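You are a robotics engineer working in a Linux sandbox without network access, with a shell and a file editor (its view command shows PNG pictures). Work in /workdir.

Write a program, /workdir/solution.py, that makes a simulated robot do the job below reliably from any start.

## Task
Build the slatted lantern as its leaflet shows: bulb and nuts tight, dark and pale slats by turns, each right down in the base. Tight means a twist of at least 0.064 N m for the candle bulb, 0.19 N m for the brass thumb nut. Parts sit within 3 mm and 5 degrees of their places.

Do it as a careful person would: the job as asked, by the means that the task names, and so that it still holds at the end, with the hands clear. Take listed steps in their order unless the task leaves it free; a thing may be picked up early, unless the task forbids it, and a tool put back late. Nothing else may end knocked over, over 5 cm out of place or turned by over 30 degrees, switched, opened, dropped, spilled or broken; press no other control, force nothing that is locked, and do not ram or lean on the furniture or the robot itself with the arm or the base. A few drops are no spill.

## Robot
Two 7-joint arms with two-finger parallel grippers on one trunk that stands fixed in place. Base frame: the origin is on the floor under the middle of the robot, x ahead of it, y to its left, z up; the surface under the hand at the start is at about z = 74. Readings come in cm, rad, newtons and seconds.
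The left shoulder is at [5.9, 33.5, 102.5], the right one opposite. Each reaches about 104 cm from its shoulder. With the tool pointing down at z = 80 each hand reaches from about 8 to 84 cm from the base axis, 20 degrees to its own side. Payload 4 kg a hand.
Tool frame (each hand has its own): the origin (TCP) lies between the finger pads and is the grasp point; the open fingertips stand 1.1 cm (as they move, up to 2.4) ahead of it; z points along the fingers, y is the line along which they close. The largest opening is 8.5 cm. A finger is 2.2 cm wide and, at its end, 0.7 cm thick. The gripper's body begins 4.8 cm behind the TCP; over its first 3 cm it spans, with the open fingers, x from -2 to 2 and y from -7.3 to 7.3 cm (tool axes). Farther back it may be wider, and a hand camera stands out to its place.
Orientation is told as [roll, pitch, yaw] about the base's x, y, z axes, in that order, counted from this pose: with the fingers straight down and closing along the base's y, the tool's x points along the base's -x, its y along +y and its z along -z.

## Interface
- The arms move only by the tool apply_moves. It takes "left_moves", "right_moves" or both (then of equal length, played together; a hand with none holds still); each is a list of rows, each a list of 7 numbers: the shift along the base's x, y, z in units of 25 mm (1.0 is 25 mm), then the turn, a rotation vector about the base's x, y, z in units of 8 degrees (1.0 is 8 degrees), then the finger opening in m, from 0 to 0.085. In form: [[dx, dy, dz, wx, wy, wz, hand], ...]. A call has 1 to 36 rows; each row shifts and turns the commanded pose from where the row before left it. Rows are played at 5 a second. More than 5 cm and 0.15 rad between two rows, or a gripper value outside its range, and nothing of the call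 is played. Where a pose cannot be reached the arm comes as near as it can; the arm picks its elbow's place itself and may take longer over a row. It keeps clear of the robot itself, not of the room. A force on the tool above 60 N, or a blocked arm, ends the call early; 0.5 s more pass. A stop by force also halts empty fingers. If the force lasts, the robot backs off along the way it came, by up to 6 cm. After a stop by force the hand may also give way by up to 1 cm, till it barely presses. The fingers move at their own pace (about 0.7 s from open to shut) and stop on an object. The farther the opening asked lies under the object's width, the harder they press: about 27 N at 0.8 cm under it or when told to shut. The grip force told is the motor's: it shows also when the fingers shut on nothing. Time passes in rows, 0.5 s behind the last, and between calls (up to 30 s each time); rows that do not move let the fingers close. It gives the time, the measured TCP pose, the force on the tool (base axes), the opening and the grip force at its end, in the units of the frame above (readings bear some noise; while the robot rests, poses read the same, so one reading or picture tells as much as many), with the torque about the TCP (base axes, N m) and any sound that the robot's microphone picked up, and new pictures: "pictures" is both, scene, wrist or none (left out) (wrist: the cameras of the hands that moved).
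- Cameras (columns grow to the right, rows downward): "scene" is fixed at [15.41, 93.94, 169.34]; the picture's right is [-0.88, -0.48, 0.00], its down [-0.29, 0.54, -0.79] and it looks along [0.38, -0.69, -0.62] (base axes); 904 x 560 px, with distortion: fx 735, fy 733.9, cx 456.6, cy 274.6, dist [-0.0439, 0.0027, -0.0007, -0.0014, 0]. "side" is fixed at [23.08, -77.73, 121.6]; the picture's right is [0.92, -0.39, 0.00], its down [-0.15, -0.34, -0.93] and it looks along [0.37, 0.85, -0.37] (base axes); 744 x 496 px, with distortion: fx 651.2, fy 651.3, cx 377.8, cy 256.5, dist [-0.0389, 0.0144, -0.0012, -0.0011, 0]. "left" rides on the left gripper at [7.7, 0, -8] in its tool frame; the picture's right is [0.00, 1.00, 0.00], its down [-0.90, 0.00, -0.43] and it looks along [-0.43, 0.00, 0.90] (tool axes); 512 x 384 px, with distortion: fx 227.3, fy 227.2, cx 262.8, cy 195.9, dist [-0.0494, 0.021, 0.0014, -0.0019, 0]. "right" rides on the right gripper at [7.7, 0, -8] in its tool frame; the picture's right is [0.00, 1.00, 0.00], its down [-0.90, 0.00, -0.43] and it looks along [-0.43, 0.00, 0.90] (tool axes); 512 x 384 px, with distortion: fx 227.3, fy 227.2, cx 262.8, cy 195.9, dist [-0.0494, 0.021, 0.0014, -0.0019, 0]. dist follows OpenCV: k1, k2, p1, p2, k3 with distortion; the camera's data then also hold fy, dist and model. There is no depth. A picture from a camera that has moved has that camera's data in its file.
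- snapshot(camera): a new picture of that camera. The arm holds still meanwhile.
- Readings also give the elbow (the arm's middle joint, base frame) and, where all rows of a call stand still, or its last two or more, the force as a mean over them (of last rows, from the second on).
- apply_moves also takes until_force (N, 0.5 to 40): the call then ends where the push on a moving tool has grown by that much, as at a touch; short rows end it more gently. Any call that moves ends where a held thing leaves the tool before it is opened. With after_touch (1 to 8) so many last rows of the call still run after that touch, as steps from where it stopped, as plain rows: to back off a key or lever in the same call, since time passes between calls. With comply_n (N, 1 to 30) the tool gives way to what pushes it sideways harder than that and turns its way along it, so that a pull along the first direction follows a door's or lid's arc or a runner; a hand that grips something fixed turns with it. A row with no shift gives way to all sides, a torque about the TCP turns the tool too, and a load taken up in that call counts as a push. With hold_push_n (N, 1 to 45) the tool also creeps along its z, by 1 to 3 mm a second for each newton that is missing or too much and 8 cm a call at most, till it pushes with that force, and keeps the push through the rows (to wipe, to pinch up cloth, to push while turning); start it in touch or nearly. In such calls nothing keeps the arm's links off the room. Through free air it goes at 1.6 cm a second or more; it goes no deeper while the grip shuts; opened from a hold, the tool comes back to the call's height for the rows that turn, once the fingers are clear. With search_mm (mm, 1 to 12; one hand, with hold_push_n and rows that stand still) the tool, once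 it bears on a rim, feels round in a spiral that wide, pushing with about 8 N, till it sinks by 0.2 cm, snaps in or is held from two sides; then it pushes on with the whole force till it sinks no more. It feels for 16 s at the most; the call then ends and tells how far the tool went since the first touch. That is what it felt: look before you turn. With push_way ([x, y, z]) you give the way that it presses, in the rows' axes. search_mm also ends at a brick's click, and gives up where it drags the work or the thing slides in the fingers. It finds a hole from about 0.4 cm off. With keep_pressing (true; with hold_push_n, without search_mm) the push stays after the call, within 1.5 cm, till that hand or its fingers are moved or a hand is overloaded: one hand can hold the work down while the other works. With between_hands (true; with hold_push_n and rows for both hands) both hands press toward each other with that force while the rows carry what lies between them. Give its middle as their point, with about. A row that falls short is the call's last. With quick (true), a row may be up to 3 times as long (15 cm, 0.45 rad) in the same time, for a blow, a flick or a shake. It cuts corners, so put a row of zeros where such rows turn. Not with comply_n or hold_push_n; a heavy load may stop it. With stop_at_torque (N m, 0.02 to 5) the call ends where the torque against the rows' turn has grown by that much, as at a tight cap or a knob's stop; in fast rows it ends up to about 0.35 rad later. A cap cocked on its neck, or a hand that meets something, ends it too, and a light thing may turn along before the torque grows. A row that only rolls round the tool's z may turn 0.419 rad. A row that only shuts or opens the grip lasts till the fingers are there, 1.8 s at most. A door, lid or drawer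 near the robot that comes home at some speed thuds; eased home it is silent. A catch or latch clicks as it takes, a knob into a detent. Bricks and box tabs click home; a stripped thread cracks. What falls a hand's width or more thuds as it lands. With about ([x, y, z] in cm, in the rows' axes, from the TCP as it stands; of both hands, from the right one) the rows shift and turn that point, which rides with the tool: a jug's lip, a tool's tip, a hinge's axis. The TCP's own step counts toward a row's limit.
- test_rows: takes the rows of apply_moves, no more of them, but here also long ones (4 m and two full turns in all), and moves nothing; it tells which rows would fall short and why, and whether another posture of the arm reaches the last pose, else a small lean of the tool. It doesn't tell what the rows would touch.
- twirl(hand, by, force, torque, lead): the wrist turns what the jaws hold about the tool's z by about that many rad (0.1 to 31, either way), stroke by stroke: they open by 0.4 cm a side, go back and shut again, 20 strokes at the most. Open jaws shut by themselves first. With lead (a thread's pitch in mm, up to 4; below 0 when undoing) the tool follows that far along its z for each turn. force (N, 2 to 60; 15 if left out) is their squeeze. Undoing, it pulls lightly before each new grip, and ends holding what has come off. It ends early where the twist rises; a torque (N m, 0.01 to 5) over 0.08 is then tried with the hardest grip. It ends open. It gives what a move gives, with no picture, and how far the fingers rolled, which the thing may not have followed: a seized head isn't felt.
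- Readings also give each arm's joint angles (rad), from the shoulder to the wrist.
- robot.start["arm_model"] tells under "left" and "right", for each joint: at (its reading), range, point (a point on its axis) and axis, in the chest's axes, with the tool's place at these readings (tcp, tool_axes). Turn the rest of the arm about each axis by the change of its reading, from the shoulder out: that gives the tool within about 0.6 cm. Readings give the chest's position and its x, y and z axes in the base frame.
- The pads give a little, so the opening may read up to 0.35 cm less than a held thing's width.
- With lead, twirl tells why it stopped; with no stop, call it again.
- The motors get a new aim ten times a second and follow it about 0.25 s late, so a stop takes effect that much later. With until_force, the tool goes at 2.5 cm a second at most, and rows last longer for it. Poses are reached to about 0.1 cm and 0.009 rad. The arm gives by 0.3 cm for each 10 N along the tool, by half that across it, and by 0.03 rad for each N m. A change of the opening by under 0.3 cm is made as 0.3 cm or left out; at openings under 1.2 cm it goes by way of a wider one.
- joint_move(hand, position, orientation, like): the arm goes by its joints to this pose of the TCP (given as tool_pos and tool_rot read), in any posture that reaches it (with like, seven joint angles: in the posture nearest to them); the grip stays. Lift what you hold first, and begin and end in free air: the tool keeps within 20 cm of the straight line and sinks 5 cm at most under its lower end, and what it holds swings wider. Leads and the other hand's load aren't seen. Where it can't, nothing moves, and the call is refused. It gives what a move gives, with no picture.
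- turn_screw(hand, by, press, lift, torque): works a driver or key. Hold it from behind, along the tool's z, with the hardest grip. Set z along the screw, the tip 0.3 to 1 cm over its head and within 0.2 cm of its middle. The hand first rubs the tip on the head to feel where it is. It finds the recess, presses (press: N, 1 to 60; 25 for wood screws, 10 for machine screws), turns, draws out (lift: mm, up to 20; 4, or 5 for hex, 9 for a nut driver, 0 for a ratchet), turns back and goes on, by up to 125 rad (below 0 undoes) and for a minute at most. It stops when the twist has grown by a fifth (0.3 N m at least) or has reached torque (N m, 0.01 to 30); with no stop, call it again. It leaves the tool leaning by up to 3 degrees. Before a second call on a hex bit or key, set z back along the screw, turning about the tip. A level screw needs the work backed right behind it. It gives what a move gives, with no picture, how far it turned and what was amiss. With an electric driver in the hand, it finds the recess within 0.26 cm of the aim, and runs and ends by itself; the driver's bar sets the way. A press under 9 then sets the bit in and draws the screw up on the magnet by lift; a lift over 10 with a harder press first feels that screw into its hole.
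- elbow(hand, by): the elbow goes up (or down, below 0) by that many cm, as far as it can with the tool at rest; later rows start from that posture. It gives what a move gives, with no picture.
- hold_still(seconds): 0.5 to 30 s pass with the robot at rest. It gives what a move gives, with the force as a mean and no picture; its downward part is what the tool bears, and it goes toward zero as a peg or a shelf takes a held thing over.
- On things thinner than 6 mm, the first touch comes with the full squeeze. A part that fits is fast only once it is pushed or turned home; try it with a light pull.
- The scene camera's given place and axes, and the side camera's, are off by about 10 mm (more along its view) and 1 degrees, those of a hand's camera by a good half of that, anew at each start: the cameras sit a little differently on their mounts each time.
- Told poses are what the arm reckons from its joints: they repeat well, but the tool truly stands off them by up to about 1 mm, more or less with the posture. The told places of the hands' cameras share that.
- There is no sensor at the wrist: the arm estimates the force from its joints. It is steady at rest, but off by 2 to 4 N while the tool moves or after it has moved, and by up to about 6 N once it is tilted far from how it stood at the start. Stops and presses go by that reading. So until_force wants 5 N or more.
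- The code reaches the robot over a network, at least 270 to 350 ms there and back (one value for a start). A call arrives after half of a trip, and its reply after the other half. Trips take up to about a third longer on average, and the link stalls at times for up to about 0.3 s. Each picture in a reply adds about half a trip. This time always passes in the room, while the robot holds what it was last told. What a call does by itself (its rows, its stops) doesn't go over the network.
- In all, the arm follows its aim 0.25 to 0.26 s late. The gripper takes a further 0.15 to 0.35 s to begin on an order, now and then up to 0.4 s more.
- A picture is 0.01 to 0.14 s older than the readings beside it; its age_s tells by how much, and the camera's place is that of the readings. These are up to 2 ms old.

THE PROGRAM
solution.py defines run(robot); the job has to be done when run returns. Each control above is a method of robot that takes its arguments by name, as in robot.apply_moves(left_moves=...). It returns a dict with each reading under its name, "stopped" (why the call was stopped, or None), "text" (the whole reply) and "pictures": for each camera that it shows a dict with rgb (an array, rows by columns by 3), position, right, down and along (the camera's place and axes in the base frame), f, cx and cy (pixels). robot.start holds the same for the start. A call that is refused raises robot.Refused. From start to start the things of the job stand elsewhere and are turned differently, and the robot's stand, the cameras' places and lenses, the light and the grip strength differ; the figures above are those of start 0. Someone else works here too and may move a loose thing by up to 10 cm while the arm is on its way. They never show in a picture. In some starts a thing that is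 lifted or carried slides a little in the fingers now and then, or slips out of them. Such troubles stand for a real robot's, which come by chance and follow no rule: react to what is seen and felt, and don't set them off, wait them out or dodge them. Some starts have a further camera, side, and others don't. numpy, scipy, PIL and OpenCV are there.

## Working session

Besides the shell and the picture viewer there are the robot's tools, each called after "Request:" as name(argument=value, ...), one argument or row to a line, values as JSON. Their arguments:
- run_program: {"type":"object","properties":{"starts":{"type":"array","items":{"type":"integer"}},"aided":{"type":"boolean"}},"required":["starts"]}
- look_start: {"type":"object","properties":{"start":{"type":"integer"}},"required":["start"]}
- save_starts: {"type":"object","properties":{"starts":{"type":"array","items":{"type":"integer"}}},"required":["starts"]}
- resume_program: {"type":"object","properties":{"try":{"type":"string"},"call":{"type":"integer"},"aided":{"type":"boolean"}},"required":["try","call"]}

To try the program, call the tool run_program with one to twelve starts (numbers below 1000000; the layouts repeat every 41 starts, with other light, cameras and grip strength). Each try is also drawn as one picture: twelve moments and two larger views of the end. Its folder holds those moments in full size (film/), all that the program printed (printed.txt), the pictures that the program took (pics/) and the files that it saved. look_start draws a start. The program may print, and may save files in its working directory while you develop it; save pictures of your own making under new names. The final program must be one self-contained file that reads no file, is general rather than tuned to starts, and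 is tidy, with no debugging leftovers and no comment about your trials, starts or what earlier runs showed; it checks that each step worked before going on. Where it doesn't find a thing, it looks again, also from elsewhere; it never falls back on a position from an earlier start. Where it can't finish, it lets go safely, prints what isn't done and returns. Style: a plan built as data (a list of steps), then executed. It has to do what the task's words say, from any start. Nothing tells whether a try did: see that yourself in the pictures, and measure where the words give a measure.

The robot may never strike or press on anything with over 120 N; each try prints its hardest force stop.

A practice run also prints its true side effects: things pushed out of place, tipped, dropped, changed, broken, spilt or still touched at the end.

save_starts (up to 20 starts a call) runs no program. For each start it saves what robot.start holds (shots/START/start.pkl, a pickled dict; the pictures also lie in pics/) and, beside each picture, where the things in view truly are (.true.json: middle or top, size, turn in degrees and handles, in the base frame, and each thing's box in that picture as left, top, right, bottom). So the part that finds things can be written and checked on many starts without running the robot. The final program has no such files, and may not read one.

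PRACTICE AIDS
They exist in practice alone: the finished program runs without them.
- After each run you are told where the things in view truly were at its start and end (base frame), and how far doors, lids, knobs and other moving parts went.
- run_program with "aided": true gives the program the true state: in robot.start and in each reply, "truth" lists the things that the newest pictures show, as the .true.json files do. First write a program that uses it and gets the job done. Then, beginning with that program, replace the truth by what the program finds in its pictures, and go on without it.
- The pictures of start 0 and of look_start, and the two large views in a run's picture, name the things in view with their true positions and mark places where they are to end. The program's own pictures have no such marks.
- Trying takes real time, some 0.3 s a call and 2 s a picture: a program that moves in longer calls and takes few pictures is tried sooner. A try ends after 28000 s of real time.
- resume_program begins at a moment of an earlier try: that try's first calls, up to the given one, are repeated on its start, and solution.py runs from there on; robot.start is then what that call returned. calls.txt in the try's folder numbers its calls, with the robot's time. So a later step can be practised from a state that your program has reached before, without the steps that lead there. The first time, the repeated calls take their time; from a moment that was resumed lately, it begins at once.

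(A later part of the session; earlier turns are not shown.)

```bash
cd /workdir/dev; sed -n 125,357p src/d_plan.py; sed -n 1,45p src/e_view.py
```

```text
    """The cost and the tool's pose of the cheapest way to have a held part at a place; no pose where there is none."""
    best = bound, None
    tools = [p @ inverse(held.offset) for p in spins(held.part.kind, place)]
    for tool in sorted((tool for tool in tools if tool[2, 2] < -0.3), key=arm.strain):
        cost = column_cost(arm, bench, tool, straight, opening, held, best[0], leeway)
        if cost < best[0]:
            best = cost, tool
    return best


@dataclass
class Transfer:
    """How a part gets from where it lies to a place."""
    arm: Arm
    held: Hold
    pick: np.ndarray
    opening: float
    cost: float


def draw_out(bench, part):
    """How far a part is lifted straight up from where it rests."""
    if tilt(part.place) > 15 * DEG:
        return 0.8
    if bench.surrounds(part):
        return max(bench.lantern[2, 3] + ROD_TIP + 0.3 - part.place[2, 3], 0.8)
    return 3.6 if part.kind in (SLEEVE, *SLATS) else 2.2 if part.kind in (BULB, FRAME) else 0.8


def openings(width):
    """How wide the fingers may open to go round a part, and what that costs."""
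    return (min(width + 1.8, WIDEST), 0.0), (width + 0.7, 0.5)


def best_transfer(arms, bench, parts, place, straight, choice):
    """The cheapest way to take one of the parts to a place with one of some grips, or None."""
    best, kind = None, parts[0].kind
    for arm, (cost, grip, width) in product(arms, choice):
        bound = best.cost if best else math.inf
        holds = [Hold(part, inverse(grip), width) for part in parts]
        if not any((p @ grip)[2, 2] < -0.3 for part in parts for p in spins(kind, part.place)):
            continue
        more, put = best_column(arm, bench, holds[0], place, straight, width + RELEASE_PLAY, bound - cost)
        for held, (opening, extra) in product(holds, openings(width)) if put is not None else ():
            spent = cost + more + extra
            last, pick = best_column(arm, bench, held, held.part.place, draw_out(bench, held.part), opening, bound - spent)
            if pick is not None:
                bound = spent + last
                best = Transfer(arm, held, pick, opening, bound)
    return best


def placing_grips(arm, bench, part, place, straight):
    """The usual grips with which an arm can put a part at a place, with what that costs."""
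    found = [(cost, grip, width, *best_column(arm, bench, Hold(part, inverse(grip), width), place, straight, width + RELEASE_PLAY))
             for cost, grip, width in grips(part.kind)]
    return [(cost + more, grip, width) for cost, grip, width, more, tool in found if tool is not None]


def best_pick(handicaps, bench, part, bound=math.inf):
    """The cheapest way for one of some arms to get hold of a part anyhow, or None."""
    best, options = None, []
    for place, (cost, grip, width) in product(spins(part.kind, part.place), makeshift_grips(part.kind)):
        tool = place @ grip
        if tool[2, 2] < -0.45:
            cost += 0.8 * math.acos(min(-tool[2, 2], 1)) + 1.5 * abs(tool[2, 1])
            options += [(cost + handicap + extra, arm, tool, Hold(part, inverse(grip), width, True), opening)
                        for (arm, handicap), (opening, extra) in product(handicaps.items(), openings(width))]
    for least, arm, tool, held, opening in sorted(options, key=lambda option: option[0]):
        if least >= bound:
            break
        cost = least + column_cost(arm, bench, tool, draw_out(bench, part), opening, held, bound - least, 0.0)
        if cost < bound:
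            best, bound = Transfer(arm, held, tool, opening, cost), cost
    return best


def best_handover(giver, taker, bench, choice):
    """The poses of both hands at which the taker gets one of some grips on the giver's part, and its hold; or None."""
    held, part, fits = giver.held, giver.held.part, []
    hand = [solid for solid, _ in hand_solids(round(held.width + RELEASE_PLAY, 1))]
    for (cost, grip, width), place in product(choice, spins(part.kind, held.offset)):
        tool = place @ grip
        apart = [tool] + [p for d in (2, 4, APPROACH) for p in (tool @ pose(-d * Z), shifted(tool, d * Z))]
        room = room_along(apart, width + RELEASE_PLAY, hand)
        if room > 0.15:
            fits.append((cost + (1.5 - room) ** 2, tool, Hold(part, inverse(grip), width)))
    middle = carry(held.offset, part.kind.height / 2 * Z)
    poses = [pose(MEETING, facing(-giver.sign * yaw * DEG, lean * DEG) @ turn(roll * DEG * Z)) @ pose(-middle)
             for yaw, lean, roll in product(range(30, 121, 30), (30, 50, 70, 90), range(0, 360, 30))]
    poses = [(strain, p) for strain, p in ((giver.strain(p), p) for p in poses) if strain < 0.8]
    options = []
    for (cost, tool, hold), (strain, given) in product(sorted(fits, key=lambda fit: fit[0])[:16], poses):
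        taken = given @ tool
        strain = max(strain, taker.strain(taken)) if taken[2, 2] < 0.05 else math.inf
        if strain < 0.8:
            options.append((cost + 2 * strain + (1 + taken[2, 2]) ** 2 + (1 + given[2, 2]) ** 2, given, taken, hold))
    for _, given, taken, hold in sorted(options, key=lambda option: option[0]):
        ends = [(giver, given), (taker, taken), (giver, given @ pose(-APPROACH * Z)), (taker, taken @ pose(-APPROACH * Z))]
        forearms = clearance(giver.forearm(given).skin(3), 0, taker.solids(taken), 4), clearance(taker.forearm(taken).skin(3), 0, giver.solids(given), 4)
        if min(forearms) > 3 and all(arm.strain(tool) < 0.9 and room_along([tool], WIDEST, bench.solids(part)) > 1 for arm, tool in ends):
            return given, taken, hold
    return None


def best_stroke(arms, bench, nut):
    """The arm, and its poses from the first to the last, that turn a nut clockwise the farthest in one grip."""
    best = None, []
    solids, width = bench.solids(nut), NUT.holds[0][2]
    for lean, arm in product((0, 10, 15, 20, 25, 30, -15, -20, -25, -30), arms):
        grip = grip_pose(NUT, NUT.holds[0], lean * DEG)
        tools = [pose(nut.place[:3, 3], turn(-15 * k * DEG * Z)) @ grip for k in range(24)]
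        rolls = [arm.wrist_joints(tool)[1] for tool in tools]
        easy = [arm.strain(tool) < 0.95 and roll < 3.0 for tool, roll in zip(tools, rolls)]
        if sum(easy) > len(best[1]):
            free = [ok and room_along([tool], width + RELEASE_PLAY, solids, cap=0.1) >= 0 for ok, tool in zip(easy, tools)]
            for first in range(24):
                run = list(takewhile(lambda k: free[k] and (k == first or abs(rolls[k] - rolls[k - 1]) < 1),
                                     ((first + n) % 24 for n in range(24))))
                steps = (len(run) - 1) // 3 * 3
                if steps + 1 > max(len(best[1]), 1):
                    best = arm, [tools[k] for k in run[(len(run) - steps - 1) // 2:][:steps + 1]]
    return best


def openness(bench, points, *without):
    """How free some points on the mat are from its edges and from things, tall ones above all."""
    rooms = [solid.distance(points) - 0.1 * (solid.extent()[1][2] - bench.floor) for solid in bench.things(*without)]
    return np.min(rooms + [(bench.mat.half - np.abs(carry(inverse(bench.mat.place), points)))[:, :2].min(1) - 1], 0)


def best_poke(arms, bench, part, way, distance):
    """The arm, its opening and the path on which one of its fingers pushes a part along a way; or None."""
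    best, solids, middle = (0.0, None), bench.solids(part), part.middle()
    skin = carry(part.place, part.kind.skin()) - middle
    rear = middle + way * min(skin[np.abs(skin @ np.cross(Z, way)) < 1.1] @ way)
    for arm, opening, yaw, lean, side, height in product(arms, (6.2, WIDEST), range(0, 360, 30), (0, 15), (-1, 1), (-0.5, 0.4)):
        axes = facing(yaw * DEG, lean * DEG)
        tip = np.array([*(rear - 1.9 * way)[:2], max(middle[2] + height, bench.floor + 0.3)])
        start = pose(tip + axes @ (0, side * (opening / 2 + 0.35), -fingertip(opening)), axes)
        end = shifted(start, (distance + 1.0) * way)
        if max(arm.strain(start), arm.strain(end)) < 0.9 and room_along([start], opening, solids + part.solids(), cap=0.1) > 0.05:
            rises = [p for foot in (start, end) for p in column(arm, foot, 1.0, rise_needed(foot, bench.ceiling()))]
            worth = room_along(line(start, end, 1.0) + rises, opening, solids) / (2 + height + max(-arm.sign * start[1, 3], 0) / 5)
            if worth > best[0]:
                best = worth, (arm, opening, [start] + line(start, end, 0.3))
    return best[1]


def best_shove(arms, bench, part):
    """The push that best gets a part to where it is easily taken, or None."""
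    options, skin = [], carry(part.place, part.kind.skin())
    for angle in range(0, 360, 15):
        way, snug = turn(angle * DEG * Z) @ X, 0.1
        for distance in range(1, 12):
            snug = min(snug, clearance(skin + distance * way, 0, [bench.mat, *bench.things(part)], 0.1))
            room = openness(bench, part.middle() + distance * way[None], part)[0]
            if snug > -0.25 and distance > 1 and room > 0:
                options.append((0.15 * distance - 2 * snug - 0.5 * min(room, 2), angle, way, distance))
    hopeless, place = set(), part.place
    for _, angle, way, distance in sorted(options, key=lambda option: option[0]):
        if angle not in hopeless:
            part.place = shifted(place, distance * way)
            easy = best_pick(dict.fromkeys(arms, 0), bench, part, 2.0)
            part.place = place
            poke = easy and best_poke(arms, bench, part, way, distance)
            if poke:
                return poke
            hopeless |= {angle} if easy else set()
    return None


def route(arm, goal, bench, other):
    """A path from where the arm stands to a pose that keeps clear of the things and of the other arm, or None."""
    start, best, opening = arm.tool, (0.0, None), max(arm.grip, arm.opening)
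    solids = bench.solids(arm.held and arm.held.part)

    def raised(p, extra):
        return arm.within_reach(shifted(p, rise_needed(p, bench.ceiling() + extra, arm.held) * Z))

    def drawn_in(p):
        return arm.within_reach(shifted(p, (arm.shoulder + (42, 0, 0) - p[:3, 3]) * (1, 0.5, 0)))

    def room(path):
        apart = room_between(arm, path[::3], other, other.tool)
        return min(room_along(path, opening, solids, arm.held), room_along(path, opening, other.solids(), arm.held, 3) / 2, apart / 2)

    high, back = (raised(start, 3), raised(goal, 3)), arm.within_reach(start @ pose(-7 * Z))
    aside = [arm.within_reach(shifted(p, 12 * arm.sign * Y)) for p in high]
    enough = min(1.2, room([start]), room([goal])) - 0.05
    for stops in ([], [raised(start, 0), raised(goal, 0)], high, [aside[0], aside[1], high[1]], [aside[0], aside[1]],
                  [high[0], drawn_in(high[0]), drawn_in(high[1]), high[1]], [raised(start, 9), raised(goal, 9)],
                  [back, drawn_in(high[0]), drawn_in(high[1]), high[1]], [drawn_in(start), drawn_in(high[0]), drawn_in(high[1]), high[1]]):
        stops = [start, *(stop for stop in stops if max(gap_between(stop, start)) > 1e-4), goal]
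        legs = [arm.sweep(a, b) for a, b in zip(stops, stops[1:]) if max(gap_between(a, b)) > 1e-4]
        if any(leg is None for leg in legs):
            continue
        path = [p for leg in legs for p in leg] or [goal]
        if min(arm.stretch(p) for p in path) < NEAR_REACH - 1:
            continue
        least = room([p for a, b in zip([start] + path, path) for p in line(a, b, 1.6, 0.1)])
        if least >= enough:
            return path
        if least > best[0]:
            best = least, path
    return best[1]


def best_lookout(arm, bench, worker, tools, held):
    """The pose from which the idle hand best sees a part that the other holds at some poses."""
    kind, solids = held.part.kind, bench.solids(held.part)
    places = [tool @ held.offset for tool in (tools[0], tools[-1])]
    target = np.mean([carry(place, (0, 0, 0.3 * kind.height)) for place in places], 0)
    scenes = [(carry(place, kind.core()), worker.solids(tool, held.width) + bench.things(held.part))
              for place, tool in zip(places, (tools[0], tools[-1]))]

    def worth(tool):
        eye, along = (tool @ CAMERA_MOUNT)[:3, [3, 2]].T
        sight = unit(target - eye)
        if arm.strain(tool) > 0.9 or angle_between(sight, along) > 22 * DEG or length(target - eye) > 34:
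            return 0.0
        shares = [1 - np.any([solid.blocks(eye, points, -0.1) for solid in screens], 0).mean() for points, screens in scenes]
        return (0.1 + 0.3 * shares[0] + 0.6 * shares[1]) * (0.4 + min(abs(sight @ tools[0][:3, 1]), 0.7)) * (2 - length(target - eye) / 60)

    options = [(1.25 * worth(arm.tool), arm.tool)]
    for yaw, lean, distance in product(range(0, 360, 15), (20, 35), (24, 30)):
        camera = pose(axes=facing(yaw * DEG, lean * DEG)) @ CAMERA_MOUNT
        tool = pose(target - distance * camera[:3, 2], camera[:3, :3]) @ inverse(CAMERA_MOUNT)
        options.append((worth(tool) * (1 - 0.15 * arm.strain(tool) - 0.02 * abs(arm.wrist_joints(tool)[1] - arm.joints[6])), tool))
    for value, tool in sorted(options, key=lambda option: -option[0]):
        if value > 0 and room_along([tool], WIDEST, solids) > 1.2 and room_between(worker, tools[::3] + tools[-1:], arm, tool) > 2.5:
            return tool
    return None


# ----------------------------------------------------------------------------------------------
# Pictures, and fitting the known shapes to their edges
# ----------------------------------------------------------------------------------------------

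POOR_MERIT, FAIR_MERIT, GOOD_MERIT = 0.25, 0.36, 0.55
FIXED = (1e-3,) * 3 + (1e-5,) * 3
TONE_MIX = np.array([[0.33, 0.34, 0.33], [0.9, -0.9, 0], [0.45, 0.45, -0.9]], np.float32)
SHADE_MIX = np.array([[0.33, 0.34, 0.33], [1, 0, -1], [-0.5, 1, -0.5]], np.float32)


def remembered(method):
    """Keeps a method's results for as long as its object lives."""
    def recall(self, *key):
        if (method, key) not in self.known:
            self.known[method, key] = method(self, *key)
        return self.known[method, key]
    return recall


class View:
    """A picture, the pose of its camera, and the solids that stood in front of it."""

    def __init__(self, picture, lens_error=np.eye(4), screens=()):
        self.rgb, self.screens = np.ascontiguousarray(picture["rgb"]), list(screens)
        self.focal = np.array([picture["f"], picture.get("fy", picture["f"])], float)
        self.centre = np.array([picture["cx"], picture["cy"]], float)
        self.distortion = np.array(picture.get("dist", np.zeros(5)), float)
        axes = np.column_stack([picture["right"], picture["down"], picture["along"]])
        self.told = pose(picture["position"], Rotation.from_matrix(axes).as_matrix())
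        self.place = self.told @ lens_error
        self.size = np.array(self.rgb.shape[1::-1])
        self.tones = cv2.GaussianBlur(self.rgb.astype(np.float32) @ TONE_MIX.T, (0, 0), 0.6)
        across, down = (cv2.Sobel(self.tones, -1, *order) / 8 for order in ((1, 0), (0, 1)))
        energy = (across ** 2 + down ** 2).sum(2)
        self.grain = 1.0 + math.sqrt(np.percentile(energy, 40))
        lean = np.dstack([(across ** 2 - down ** 2).sum(2), 2 * (across * down).sum(2)])
        self.edges = cv2.GaussianBlur(lean / (energy + (2.5 * self.grain) ** 2)[..., None], (0, 0), 0.7)
        self.white, self.known = np.full(3, 150.0), {}

    @property
    def eye(self):
        return self.place[:3, 3]
```

```bash
cd /workdir/dev; cat src/g_cell.py src/i_run.py
```

```text
# ----------------------------------------------------------------------------------------------
# The robot at its bench: getting about with two arms, and looking
# ----------------------------------------------------------------------------------------------

# The left hand's outlooks over the table: position, yaw, and lean ahead and outward in degrees.
OUTLOOKS = [((56, 44, 109), 0, (0, -20)), ((66, 30, 107), 75, (15, -12)), ((63, 38, 108), 150, (20, 0)),
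            ((63, 15, 108), 180, (25, 0)), ((66, 6, 107), 100, (20, -25)), ((60, 2, 108), 30, (12, -10)),
            ((56, 24, 109), -25, (-8, 0))]
OUTLOOK_SHIFTS = [(0, 0, 0), (-5, 4, -1), (-3, -5, 1)]
VIEW_SLACK = (0.12, 0.12, 0.12, 0.004, 0.004, 0.004)
SEATED_SLACK = (0.08, 0.08, 0.03, 0.002, 0.002, 0.008)
HELD_SLACK = (0.1, 0.1, 0.12, 0.02, 0.05, 0.02)
SLIDES, SWINGS = grid(1.2, 0, 1.5, 0.1), grid(0, 20 * DEG, 0, 2.5 * DEG)


class Cell:
    """Both arms, and what they know about the bench."""

    def __init__(self, robot):
        self.robot, self.bench, self.surveys = robot, None, 0
        self.arms = Arm(robot, "left"), Arm(robot, "right")

    def other(self, arm):
        return self.arms[arm is self.arms[0]]

    def carrier(self):
        return next((arm for arm in self.arms if arm.held), None)

    # Getting about

    def way(self, arm, goal):
        return route(arm, goal, self.bench, self.other(arm))

    def move(self, arm, goal):
        path = self.way(arm, goal)
        if path is None:
            raise Trouble(f"there is no free way for the {arm.side} hand")
        arm.go(path)

    def park(self, arm):
        goal = pose((45, arm.sign * 44, 103), facing(arm.sign * 30 * DEG, 0))
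        if length(goal[:3, 3] - arm.tool[:3, 3]) > 1:
            self.move(arm, goal)

    def travel(self, arm, poses):
        """Takes a hand to the last of some poses; the other arm makes way for all of them."""
        other = self.other(arm)
        apart = arm.sign * (poses[-1] - other.tool)[1, 3] > -8 and room_between(arm, poses[::3] + poses[-1:], other, other.tool) > 2
        path = apart and self.way(arm, poses[-1])
        if path:
            arm.go(path)
        else:
            self.park(other)
            self.move(arm, poses[-1])

    def watch(self, worker, tools, held):
        """Sends the idle hand's camera to where it sees the work."""
        arm = self.other(worker)
        arm.grip = WIDEST
        lookout = best_lookout(arm, self.bench, worker, tools, held)
        if lookout is not None and lookout is not arm.tool:
            arm.go(self.way(arm, lookout))

    def move_both(self, paths):
        rows = [arm.rows(path) for arm, path in zip(self.arms, paths)]
        count = max(map(len, rows))
        rows = [own + arm.rows([], count - len(own)) for arm, own in zip(self.arms, rows)]
        for first in range(0, count, 36):
            reply = self.robot.apply_moves(left_moves=rows[0][first:first + 36], right_moves=rows[1][first:first + 36])
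            for arm in self.arms:
                arm.read(reply)
                arm.aim = arm.tool.copy()
            if reply["stopped"]:
                raise Trouble(f"the arms stopped: {reply['stopped']}")

    # Looking

    def look(self, arm):
        picture = self.robot.snapshot(camera=arm.side)["pictures"][arm.side]
        view = View(picture, arm.lens_error, arm.solids()[:FINGER_SOLIDS] + self.other(arm).solids())
        view.white = arm.white
        return view

    def survey(self, hints=()):
        """Sweeps both empty hands' cameras over the table and finds the loose parts; hints are parts that may be there."""
        shift, rigs = OUTLOOK_SHIFTS[self.surveys % len(OUTLOOK_SHIFTS)], ([], [])
        self.surveys += 1
        for arm in self.arms:
            arm.unwind()
        for outlooks in zip(OUTLOOKS, OUTLOOKS[::-1]):
            goals = []
            for arm, (position, yaw, (ahead, outward)) in zip(self.arms, outlooks):
                axes = turn(DEG * np.cross((ahead, arm.sign * outward, 0), Z)) @ facing(arm.sign * yaw * DEG, 0)
                goals.append(arm.within_reach(pose(np.multiply(position, (1, arm.sign, 1)) + shift, axes)))
                arm.grip = WIDEST
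            if self.bench and not rigs[0]:
                for arm, goal in zip(self.arms, goals):
                    self.travel(arm, [goal])
            else:
                self.move_both([arm.sweep(arm.tool, goal) or [] for arm, goal in zip(self.arms, goals)])
            for arm, rig in zip(self.arms, rigs):
                rig.append(self.look(arm))
        if self.bench is None:
            self.learn_cameras(rigs)
        take_stock(self.bench, rigs[0] + rigs[1], hints)

    def learn_cameras(self, rigs):
        for arm, rig in zip(self.arms, rigs):
            error = calibrate(rig)
            for view in rig:
                view.place = view.told @ error
            arm.white = mat_colour(rig, Bench.floor)
            for view in rig:
                view.white = arm.white
        self.bench = map_bench(rigs)
        for arm, rig in zip(self.arms, rigs):
            arm.lens_error = inverse(rig[0].told) @ rig[0].place

    def sight(self, part, arms, slack, pivot, shifts, swings=((0, 0, 0),)):
        """Measures where a part is against the things that stand firm, and tells how well it was seen."""
        bench, views = self.bench, [self.look(arm) for arm in arms]
        body = refit(Body(part.kind, part.place, views, bench.things(part), slack, pivot), shifts, swings)
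        marks = [mark for mark in bench.fixtures + bench.fitted(COLLAR, SLEEVE, FRAME) if mark is not part and len(views) > 1
                 and (mark.kind is not RACK or length(mark.middle() - part.middle()) < 20)]
        part.place = body.place
        bodies = [Body(mark.kind, mark.seat, views, bench.things(mark), FIXED if mark.kind is BASE else SEATED_SLACK) for mark in marks]
        if bodies:
            fit([body, *bodies], [([view], VIEW_SLACK) for view in views])
        for thing, fitted in zip([part, *marks], [body, *bodies]):
            thing.place = fitted.place
        return body

    def sight_held(self, arm, both=True):
        """Measures how a part sits in the hand, and tells how far its foot was from where it was thought."""
        part = arm.held.part
        thought = part.place = arm.load()
        self.sight(part, self.arms if both else [arm], HELD_SLACK, arm.tool, SLIDES, SWINGS * (2.5 if arm.held.interim and not both else 1))
        arm.held.offset = inverse(arm.tool) @ part.place
        return length(part.place[:3, 3] - thought[:3, 3])


# ----------------------------------------------------------------------------------------------
# The plan, in the leaflet's order, and its execution
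# ----------------------------------------------------------------------------------------------

ATTEMPTS = 8


@dataclass
class Step:
    title: str
    action: callable
    seat: Seat = None


def find_parts(cell, _):
    if cell.bench is None:
        cell.survey()
    missing = [kind.name for kind, count in KIT.items() if len(cell.bench.all(kind)) < count]
    if missing and cell.surveys < 2:
        raise Trouble(f"not found: {', '.join(missing)}")


def clear_hands(cell, _):
    for arm in cell.arms:
        cell.park(arm)


def make_plan():
    corners = {"far left": (1, 1), "far right": (1, -1), "near left": (-1, 1), "near right": (-1, -1)}
    sides = {"far": QUARTERS[0], "left": QUARTERS[1], "right": QUARTERS[3], "near": QUARTERS[2]}
    socket = Seat(BULB, pose(2.0 * Z), 1.6)
    nuts = {name: Seat(NUT, pose((*PITCH * np.array(way), FRAME_TOP + NUT_TRAVEL)), 0.85) for name, way in corners.items()}
    plan = [Step("find the parts", find_parts),
            Step("collar over the socket", mount, Seat(COLLAR, pose(), 3.6)),
            Step("bulb into the socket", mount, socket),
            Step("screw the bulb tight", screw_bulb, socket),
            Step("shade into the collar", mount, Seat(SHADE, pose(0.25 * Z), 10.2, COLLAR))]
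    plan += [Step(f"sleeve onto the {name} rod", mount, Seat(SLEEVE, pose((*PITCH * np.array(way), 0)), ROD_TIP + 0.5))
             for name, way in corners.items()]
    plan += [Step("frame onto the rods", mount, Seat(FRAME, pose(FRAME_FOOT * Z), 2.4))]
    for name, seat in nuts.items():
        plan += [Step(f"nut onto the {name} rod", mount, seat), Step(f"screw the {name} nut tight", screw_nut, seat)]
    plan += [Step(f"{kind.name} into the {name} side", mount, Seat(kind, pose(axes=axes) @ pose((PITCH, y, -1.5), QUARTERS[1]), 16.1, FRAME))
             for kind, y in ((DARK_SLAT, -1.9), (PALE_SLAT, 1.9)) for name, axes in sides.items()]
    return plan + [Step("hands clear", clear_hands)]


def recover(cell, seat):
    """Gets the hands into free air after a step went wrong, and takes stock anew."""
    for arm in cell.arms if cell.bench else ():
        if arm.held and arm.grips_something(arm.held.width):
            arm.go(column(arm, arm.tool, 2.0, rise_needed(arm.tool, cell.bench.ceiling(), arm.held))[1:])
        else:
            withdraw(cell, arm)
    if cell.carrier():
        cell.park(cell.other(cell.carrier()))
    else:
        cell.survey([Part(seat.kind, seat.goal(cell.bench))] if seat else ())


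def carry_out(cell, step):
    """Tries a step a few times; tells whether it worked."""
    for attempt in range(ATTEMPTS):
        try:
            if attempt:
                recover(cell, step.seat)
            step.action(cell, step.seat)
            return True
        except (Trouble, cell.robot.Refused) as trouble:
            print(f"{step.title}: {trouble}")
    return False


def run(robot):
    cell, plan = Cell(robot), make_plan()
    for number, step in enumerate(plan):
        if not carry_out(cell, step):
            if cell.bench:
                carry_out(cell, Step("let go", put_away))
                carry_out(cell, plan[-1])
            print("Not done:", "; ".join(left.title for left in plan[number:]))
            return
    print("The lantern is built.")
```

```bash
cd /workdir/dev; cat src/h_steps.py
```

```text
# ----------------------------------------------------------------------------------------------
# Taking, placing and tightening
# ----------------------------------------------------------------------------------------------

SQUEEZE = 0.9                               # how far under a part's width the fingers are sent
NUT_TWIST, BULB_TWIST = 0.23, 0.1           # N m; a margin above what counts as tight
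NUT_PITCH, NUT_SQUEEZE = 0.08, 26.0         # with this squeeze the pads slip on a nut before its thread is harmed
HOME = {NUT: 0.18, SLEEVE: 0.7, DARK_SLAT: 0.9, PALE_SLAT: 0.9}     # from this high a part settles by itself
RIMS = dict.fromkeys(SLATS, (1.5, 15.5))    # at these heights above its seat a slat enters a slot
RESTING_SLACK = (0.15, 0.15, 0.03, 0.01, 0.01, 0.01)
BULB_TRAVEL, NUT_TRAVEL = 0.9, 0.46         # from the thread's start to tight


@dataclass
class Seat:
    """Where a kind of part is to rest."""
    kind: Kind
    place: np.ndarray                       # in the lantern's frame
    gate: float                             # the height above it at which the part is lined up
    guide: Kind = None                      # what it goes into, where that has some play

    def goal(self, bench):
        place = bench.lantern @ self.place
        guide = min(bench.all(self.guide), key=lambda part: length(part.middle() - place[:3, 3]), default=None)
        if guide is None:
            return place
        mouth = np.array([*place[:2, 3], guide.middle()[2]])
        shift = (carry(guide.place @ inverse(guide.seat), mouth) - mouth) * (1, 1, 0)
        if guide.kind is FRAME:
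            return turned(place, np.cross(Z, shift) / FRAME_TOP, carry(place, 1.5 * Z))
        return shifted(place, shift)

    def occupant(self, bench):
        foot = self.goal(bench)[:3, 3]
        return next((part for part in bench.all(self.kind) if length(part.place[:3, 3] - foot) < 1.2 and tilt(part.place) < 15 * DEG), None)


def come_down(arm, path, level):
    """Follows a column from the hand's height down to a level."""
    arm.go([p for p in path[::-1] if level - 0.01 < p[2, 3] < arm.tool[2, 3] + 0.5])


def reach_in(arm, tool, name):
    """The last few centimetres of an open hand's way, ready to stop at a touch."""
    if arm.nudge(tool, 1.0, until_force=12):
        raise Trouble(f"the {arm.side} hand met something at the {name}")
    if np.abs(arm.tool[:3, 3] - tool[:3, 3]).max() > 0.1:
        arm.nudge(tool)


def close_in(cell, arm, held, tool, opening):
    """Brings the open hand down round a loose part, and keeps an eye on the part on the way."""
    part, rise = held.part, rise_needed(tool, cell.bench.ceiling())
    near = tool[2, 3] + rise_needed(tool, carry(part.place, part.kind.skin())[:, 2].max() + 0.8)
    arm.grip = opening
    cell.travel(arm, column(arm, tool, 2.0, rise))
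    for _ in range(2 if arm.tool[2, 3] > near + 6 else 1):
        body = cell.sight(part, [arm], RESTING_SLACK, None, grid(1.5, 1.5, 0, 0.15), grid(0, 0, 18 * DEG * (tilt(part.place) > 0.5), 6 * DEG))
        if body.seen > 0.3 and not body.is_there():
            raise Trouble(f"the {part.kind.name} is not where it was")
        tool = twin(part.kind, part.place, tool @ held.offset) @ inverse(held.offset)
        come_down(arm, column(arm, tool, 2.0, rise), near)
    reach_in(arm, tool, part.kind.name)


def take_hold(arm, held):
    """Shuts the fingers on a part."""
    part = held.part
    arm.set_grip(held.width - SQUEEZE)
    if not arm.grips_something(held.width):
        raise Trouble(f"the {arm.side} hand did not get hold of the {part.kind.name}")
    offset = inverse(arm.tool) @ twin(part.kind, part.place, arm.tool @ held.offset)
    arm.held = replace(held, offset=pose((offset[0, 3], held.offset[1, 3], offset[2, 3]), held.offset[:3, :3]))


def let_go(arm):
    if arm.squeeze > 3:
        arm.set_grip(arm.opening + RELEASE_PLAY)
    arm.held = None


def pick(cell, transfer):
    arm, held = transfer.arm, transfer.held
    close_in(cell, arm, held, transfer.pick, transfer.opening)
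    take_hold(arm, held)
    arm.go(column(arm, arm.tool, draw_out(cell.bench, held.part), rise_needed(arm.tool, cell.bench.ceiling(), arm.held))[1:])


def hand_over(cell, choice, interim):
    """Passes the held part to the other hand, which takes it with one of some grips; tells whether there was a way."""
    giver = cell.carrier()
    taker, part = cell.other(giver), giver.held.part
    for _ in range(3):
        meeting = best_handover(giver, taker, cell.bench, choice)
        if meeting is None:
            return False
        given, taken, held = meeting
        cell.travel(giver, [given])
        if cell.sight_held(giver, both=False) < 0.7:
            break
    taker.grip, leaving = held.width + RELEASE_PLAY, taker
    cell.move(taker, taken @ pose(-APPROACH * Z))
    try:
        for distance in 4.0, 2.5:
            cell.sight_held(giver)
            taken = twin(part.kind, part.place, taken @ held.offset) @ inverse(held.offset)
            taker.go([taken @ pose(-distance * Z)])
        reach_in(taker, taken, part.kind.name)
        take_hold(taker, replace(held, interim=interim))
        leaving = giver
    finally:
        let_go(leaving)
        leaving.go([leaving.tool @ pose(-APPROACH * Z)])
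    cell.park(giver)
    return True


def regrip(cell, seat):
    """Gets the held part a step nearer to a grip with which it can go into its seat."""
    part, taker = cell.carrier().held.part, cell.other(cell.carrier())
    final = placing_grips(taker, cell.bench, part, seat.goal(cell.bench), seat.gate)
    if part.kind is NUT or not (hand_over(cell, final, False) or hand_over(cell, grips(part.kind, (90, -90, 180)), True)):
        put_away(cell)
        raise Trouble(f"the {part.kind.name} could not be put in its place as it was held")


def steer(arm, goal):
    """Brings the held part's foot over a pose, and its axes onto it, by the arm's readings."""
    kind = arm.held.part.kind
    least = max(0.35 * DEG, 0.06 / np.ptp(kind.skin(), axis=0).max())
    for count in range(5):
        place = arm.load()
        swing = turn_vector(twin(kind, goal, place)[:3, :3] @ place[:3, :3].T)
        swing *= (np.abs(swing) > least) & (count < 2)
        if not swing.any() and (np.abs(goal[:3, 3] - place[:3, 3]) < (0.06, 0.06, 0.2)).all():
            return
        why = arm.nudge(pose(goal[:3, 3], turn(swing) @ place[:3, :3]) @ inverse(arm.held.offset))
        if why:
            raise Trouble(f"the {arm.side} arm stopped: {why}")


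def lower(arm, goal, force):
    """Lowers the held part toward a pose till it bears, gently at first and wherever it may catch."""
    way, rims = goal[:3, 2] if tilt(goal) < 3 * DEG else Z, RIMS.get(arm.held.part.kind, ())
    height, steps = arm.load()[2, 3] - goal[2, 3], [0.0]
    while steps[-1] < height + 0.3:
        pace = 0.1 if any(-0.6 < height - steps[-1] - rim < 0.6 for rim in rims) else 0.25 if steps[-1] < 1.2 else 0.55
        steps.append(min(steps[-1] + pace, height + 0.3))
    arm.follow([shifted(arm.aim, -step * way) for step in steps], until_force=force)
    if not arm.grips_something(arm.held.width):
        raise Trouble(f"the {arm.held.part.kind.name} slipped out of the {arm.side} hand")


def above(goal, height):
    return shifted(goal, height * (goal[:3, 2] if tilt(goal) < 3 * DEG else Z))


def bring_over(cell, seat):
    """Carries the held part to the gate above its seat, and tells in which hand."""
    bench = cell.bench
    for _ in range(7):
        arm = cell.carrier()
        held = arm.held
        tool = None if held.interim else best_column(arm, bench, held, seat.goal(bench), seat.gate, held.width + RELEASE_PLAY, leeway=0.13)[1]
        if tool is None:
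            regrip(cell, seat)
            continue
        path = column(arm, tool, seat.gate, rise_needed(tool, bench.ceiling(), held))
        cell.travel(arm, path)
        if cell.sight_held(arm, both=False) < 0.6:
            low = [p for p in path if p[2, 3] - tool[2, 3] < seat.gate + 0.01]
            cell.watch(arm, low, held)
            come_down(arm, path, low[-1][2, 3])
            return arm
    raise Trouble(f"the {seat.kind.name} does not sit still in the hand")


def line_up(cell, arm, seat, aside=(0, 0)):
    """Steers the held part by sight to the gate above its seat."""
    for _ in range(3):
        cell.sight_held(arm)
        goal = shifted(above(seat.goal(cell.bench), seat.gate), (*aside, 0))
        miss = length(goal[:2, 3] - arm.load()[:2, 3])
        steer(arm, goal)
        if miss < 0.3:
            break


def insert(cell, arm, seat):
    """Lines the held part up and lowers it till it is home; where it catches, it is eased and tried again."""
    bench, searches = cell.bench, 0
    asides = [(seat.goal(bench)[:3, :3] @ way)[:2] * 0.12 for way in (0 * X, X, -X, Y, -Y, 0 * X)]
    line_up(cell, arm, seat)
    for count in range(9):
        lower(arm, seat.goal(bench), 11 if count else 8)
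        cell.sight_held(arm)
        short = arm.load()[2, 3] - seat.goal(bench)[2, 3]
        if short < HOME.get(seat.kind, 0.35):
            return
        if seat.kind not in SLATS and searches < min(3, 1 + count // 2 if short < seat.gate - 0.8 else (count + 1) // 2):
            searches += 1
            arm.follow([], rest=2, hold_push_n=10, search_mm=4, push_way=[0, 0, -1])
            arm.aim = arm.tool.copy()
        elif not asides:
            break
        elif seat.kind in SLATS:
            arm.go(line(arm.tool, shifted(arm.tool, (seat.gate - short) * Z)))
            line_up(cell, arm, seat, asides.pop(0))
        else:
            steer(arm, shifted(above(seat.goal(bench), min(short + 0.6, seat.gate)), (*asides.pop(0), 0)))
    raise Trouble(f"the {seat.kind.name} does not go into its place")


def withdraw(cell, arm):
    """Lets go of what the hand holds, and rises."""
    let_go(arm)
    arm.go(column(arm, arm.tool, 2.0, rise_needed(arm.tool, cell.bench.ceiling()))[1:])


def settled(part, goal):
    """Tells whether a part rests at a pose, and if so takes it as fitted there."""
    goal = twin(part.kind, goal, part.place)
    near = length(part.middle() - carry(goal, part.kind.height / 2 * Z)) < 0.28 and gap_between(goal, part.place)[1] < 4.5 * DEG
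    part.seat = goal if near else None
    return near


def confirm(cell, part, goal, felt=False):
    """Looks whether a part rests at a pose. Of one that was felt tight on its thread only the height is in doubt."""
    part.place, part.seat = twin(part.kind, goal, part.place), None
    body = cell.sight(part, cell.arms, (0.15, 0.15, 0.3, 0.02, 0.02, 0.02), None, grid(0, 0, 2.0, 0.1))
    if felt:
        part.place = shifted(goal, body.is_there() * (part.place - goal)[2, 3] * Z)
    if not ((felt or body.is_there()) and settled(part, goal)):
        raise Trouble(f"the {part.kind.name} is not seen in its place")


def free_spots(bench, part):
    """The roomiest spots on the mat, one on each side of the base."""
    spots = grid(9, 26, 0, 1.0) + (*bench.lantern[:2, 3], bench.floor + 1) - 4 * X
    room = openness(bench, spots, part)
    return [spots[np.argmax(np.where(side * (spots[:, 1] - bench.lantern[1, 3]) > 0, room, -9))] * (1, 1, 0) for side in (-1, 1)]


def stopovers(bench, part):
    """Seats at which a part may be set down to be taken anew, the upright ones first."""
    kind = part.kind
    if kind is BULB:
        places = [(holder.place @ pose(0.3 * Z), HOLDER) for holder in bench.all(HOLDER)]
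    elif kind in SLATS:
        places = [(rack.place @ slot, RACK) for rack in bench.all(RACK) for slot in RACK_SLOTS]
    else:
        places = []
    for tilts in ((0,),) * (not places) + ((98 if kind is BULB else 90,),):
        poses = list(resting_poses(kind, bench.floor, tilts))
        places += [(shifted(place, spot), None) for spot in free_spots(bench, part) for place in poses[::len(poses) // 8 + 1]]
    others = [other for other in bench.parts if other is not part]
    return [Seat(kind, inverse(bench.lantern) @ place, 4.0 if guide else 1.5, guide)
            for place, guide in places if not collides(Part(kind, place), others)]


def set_down(cell, seat):
    arm = bring_over(cell, seat)
    insert(cell, arm, seat)
    withdraw(cell, arm)


def put_away(cell, _=None):
    """Sets down what a hand holds."""
    arm = cell.carrier()
    if arm:
        arm.held.interim, opening = False, arm.held.width + RELEASE_PLAY
        for stop in stopovers(cell.bench, arm.held.part):
            if best_column(arm, cell.bench, arm.held, stop.goal(cell.bench), stop.gate, opening)[1] is not None:
                return set_down(cell, stop)
        raise Trouble(f"there is no place to set the {arm.held.part.kind.name} down")


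def fetch(cell, seat):
    """Takes up a loose part for a seat; one that has gone astray comes first."""
    bench, goal = cell.bench, seat.goal(cell.bench)
    for _ in range(4):
        parts = bench.loose(seat.kind)
        if not parts:
            raise Trouble(f"no {seat.kind.name} is in sight")
        astray = [part for part in parts if bench.surrounds(part) or tilt(part.place) > 10 * DEG and part.kind is not NUT]
        for group in [[part] for part in astray] + [parts] * (len(parts) > len(astray)):
            transfer = best_transfer(cell.arms, bench, group, goal, seat.gate, grips(seat.kind))
            if transfer is None and seat.kind is not NUT:
                handicaps = {arm: 0 if placing_grips(cell.other(arm), bench, group[0], goal, seat.gate) else 1 for arm in cell.arms}
                transfer = best_pick(handicaps, bench, group[0])
            if transfer:
                return pick(cell, transfer)
        if not (seat.kind is NUT and restage(cell, parts[0])):
            shove(cell, parts[0])
    raise Trouble(f"no {seat.kind.name} can be taken to its place")


def restage(cell, part):
    """Sets a part upright on the mat, or else on its side; tells whether there was a way."""
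    bench = cell.bench
    for stop in stopovers(bench, part):
        transfer = best_transfer(cell.arms, bench, [part], stop.goal(bench), stop.gate, makeshift_grips(part.kind))
        if transfer:
            pick(cell, transfer)
            set_down(cell, stop)
            return True
    return False


def shove(cell, part):
    """Pushes a part that no grip gets at into the open, and looks where it came to lie."""
    poke = best_shove(cell.arms, cell.bench, part)
    if poke is None:
        raise Trouble(f"the {part.kind.name} cannot be taken as it lies")
    arm, arm.grip, path = poke
    way_down = column(arm, path[0], 1.0, rise_needed(path[0], cell.bench.ceiling()))
    cell.travel(arm, path[::6] + way_down)
    come_down(arm, way_down, cell.bench.floor + 7)
    reach_in(arm, path[0], part.kind.name)
    arm.follow(path[1:], until_force=9)
    arm.go([shifted(arm.tool, -0.5 * unit((path[-1] - path[0])[:3, 3]))])
    arm.go(column(arm, arm.tool, 1.0, rise_needed(arm.tool, cell.bench.ceiling()))[1:])
    cell.survey()


def mount(cell, seat):
    """Puts a part into its seat. The bulb stays in the hand, to be screwed in."""
    if not cell.carrier():
        part = seat.occupant(cell.bench)
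        if part and settled(part, seat.goal(cell.bench)):
            return
        fetch(cell, seat)
    arm = bring_over(cell, seat)
    part = arm.held.part
    insert(cell, arm, seat)
    if seat.kind is not BULB:
        withdraw(cell, arm)
        confirm(cell, part, seat.goal(cell.bench))


def screw_bulb(cell, seat):
    bench, hold = cell.bench, BULB.holds[0]
    arm, bulb = cell.carrier(), bench.all(BULB)[0]
    held = Hold(bulb, inverse(grip_pose(BULB, hold, 0)), hold[2])
    if arm is None or angle_between(arm.tool[:3, 2], -Z) > 3 * DEG or length(arm.tool[:2, 3] - bench.lantern[:2, 3]) > 0.25:
        if arm:
            withdraw(cell, arm)
        options = [(*best_column(arm, bench, held, seat.goal(bench), 2.0, hold[2] + 1.8), arm) for arm in cell.arms]
        _, tool, arm = min(options, key=lambda option: option[0])
        if tool is None:
            raise Trouble("the bulb is out of reach")
        close_in(cell, arm, held, tool, hold[2] + 1.8)
    arm.held, firm = None, False
    for _ in range(5):
        arm.read(cell.robot.twirl(hand=arm.side, by=24, force=15, torque=BULB_TWIST, lead=2.8))
        firm = "torque asked for" in arm.reply["text"] and arm.reply["fingers rolled"] < 1.0
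        if firm:
            break
    arm.aim, arm.grip = arm.tool.copy(), arm.opening
    withdraw(cell, arm)
    confirm(cell, bulb, above(seat.goal(bench), -BULB_TRAVEL), firm)
    if not firm:
        raise Trouble("the bulb does not get tight")


def screw_nut(cell, seat):
    """Runs a nut down stroke by stroke till the pads ride over its corners, and then measures its twist."""
    bench, width = cell.bench, NUT.holds[0][2]
    nut, goal = seat.occupant(bench), above(seat.goal(bench), -NUT_TRAVEL)
    if nut is None:
        mount(cell, seat)
        nut = seat.occupant(bench)
    seen, nut.place = nut.place, above(goal, 0.2)
    arm, stroke = best_stroke(cell.arms, bench, nut)
    nut.place = seen
    if arm is None:
        raise Trouble("the nut is out of reach")
    arm.grip = width + RELEASE_PLAY
    path = column(arm, stroke[0], 2.0, rise_needed(stroke[0], bench.ceiling()))
    cell.travel(arm, path + stroke[::2] + path[-1:])
    come_down(arm, path, stroke[0][2, 3] + 2.0)
    reach_in(arm, stroke[0], NUT.name)
    stroke = [shifted(p, arm.aim[:3, 3] - stroke[0][:3, 3] - NUT_PITCH * k / 24 * Z) for k, p in enumerate(stroke)]
    span, bite = (len(stroke) - 1) / 24, SQUEEZE
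    free_turns = (seen[2, 3] - goal[2, 3] - 0.15) / NUT_PITCH

    def turn_back():
        at = np.argmin([gap_between(p, arm.tool)[1] for p in stroke])
        arm.grip = width + RELEASE_PLAY
        arm.follow([arm.aim] + stroke[at::-1], quick=True)

    for turns in np.arange(span, 13, span):
        arm.grip, widths = width - bite, []
        for leg in [stroke] if turns < free_turns else [stroke[:-2], stroke[-2:-1], stroke[-1:]]:
            why = arm.follow(leg, quick=True)
            widths.append(arm.opening)
            if why:
                break
        if not arm.grips_something(width):
            raise Trouble("the nut is not between the fingers")
        bite = np.clip(bite * math.sqrt(NUT_SQUEEZE / max(arm.squeeze, 1)), 0.5, 1.3)
        turn_back()
        if why or np.ptp(widths) > 0.06:
            if is_tight(arm, nut, stroke, width - bite):
                withdraw(cell, arm)
                return confirm(cell, nut, goal, felt=True)
            turn_back()
    raise Trouble("the nut does not get tight")


def is_tight(arm, nut, stroke, grip):
    """Turns a nut on in small steps and lets go after each; the drop in the felt twist is what the nut bore."""
    def twist():
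        return (arm.torque + np.cross((arm.tool[:3, 3] - nut.middle()) / 100, arm.force))[2]

    for tool in [p for a, b in zip(stroke[:3], stroke[1:]) for p in line(a, b, 1, 8 * DEG)]:
        arm.grip = grip
        arm.follow([arm.aim, tool])
        borne = twist()
        arm.set_grip(NUT.holds[0][2] + RELEASE_PLAY)
        if borne - twist() > NUT_TWIST:
            return True
    return False
```

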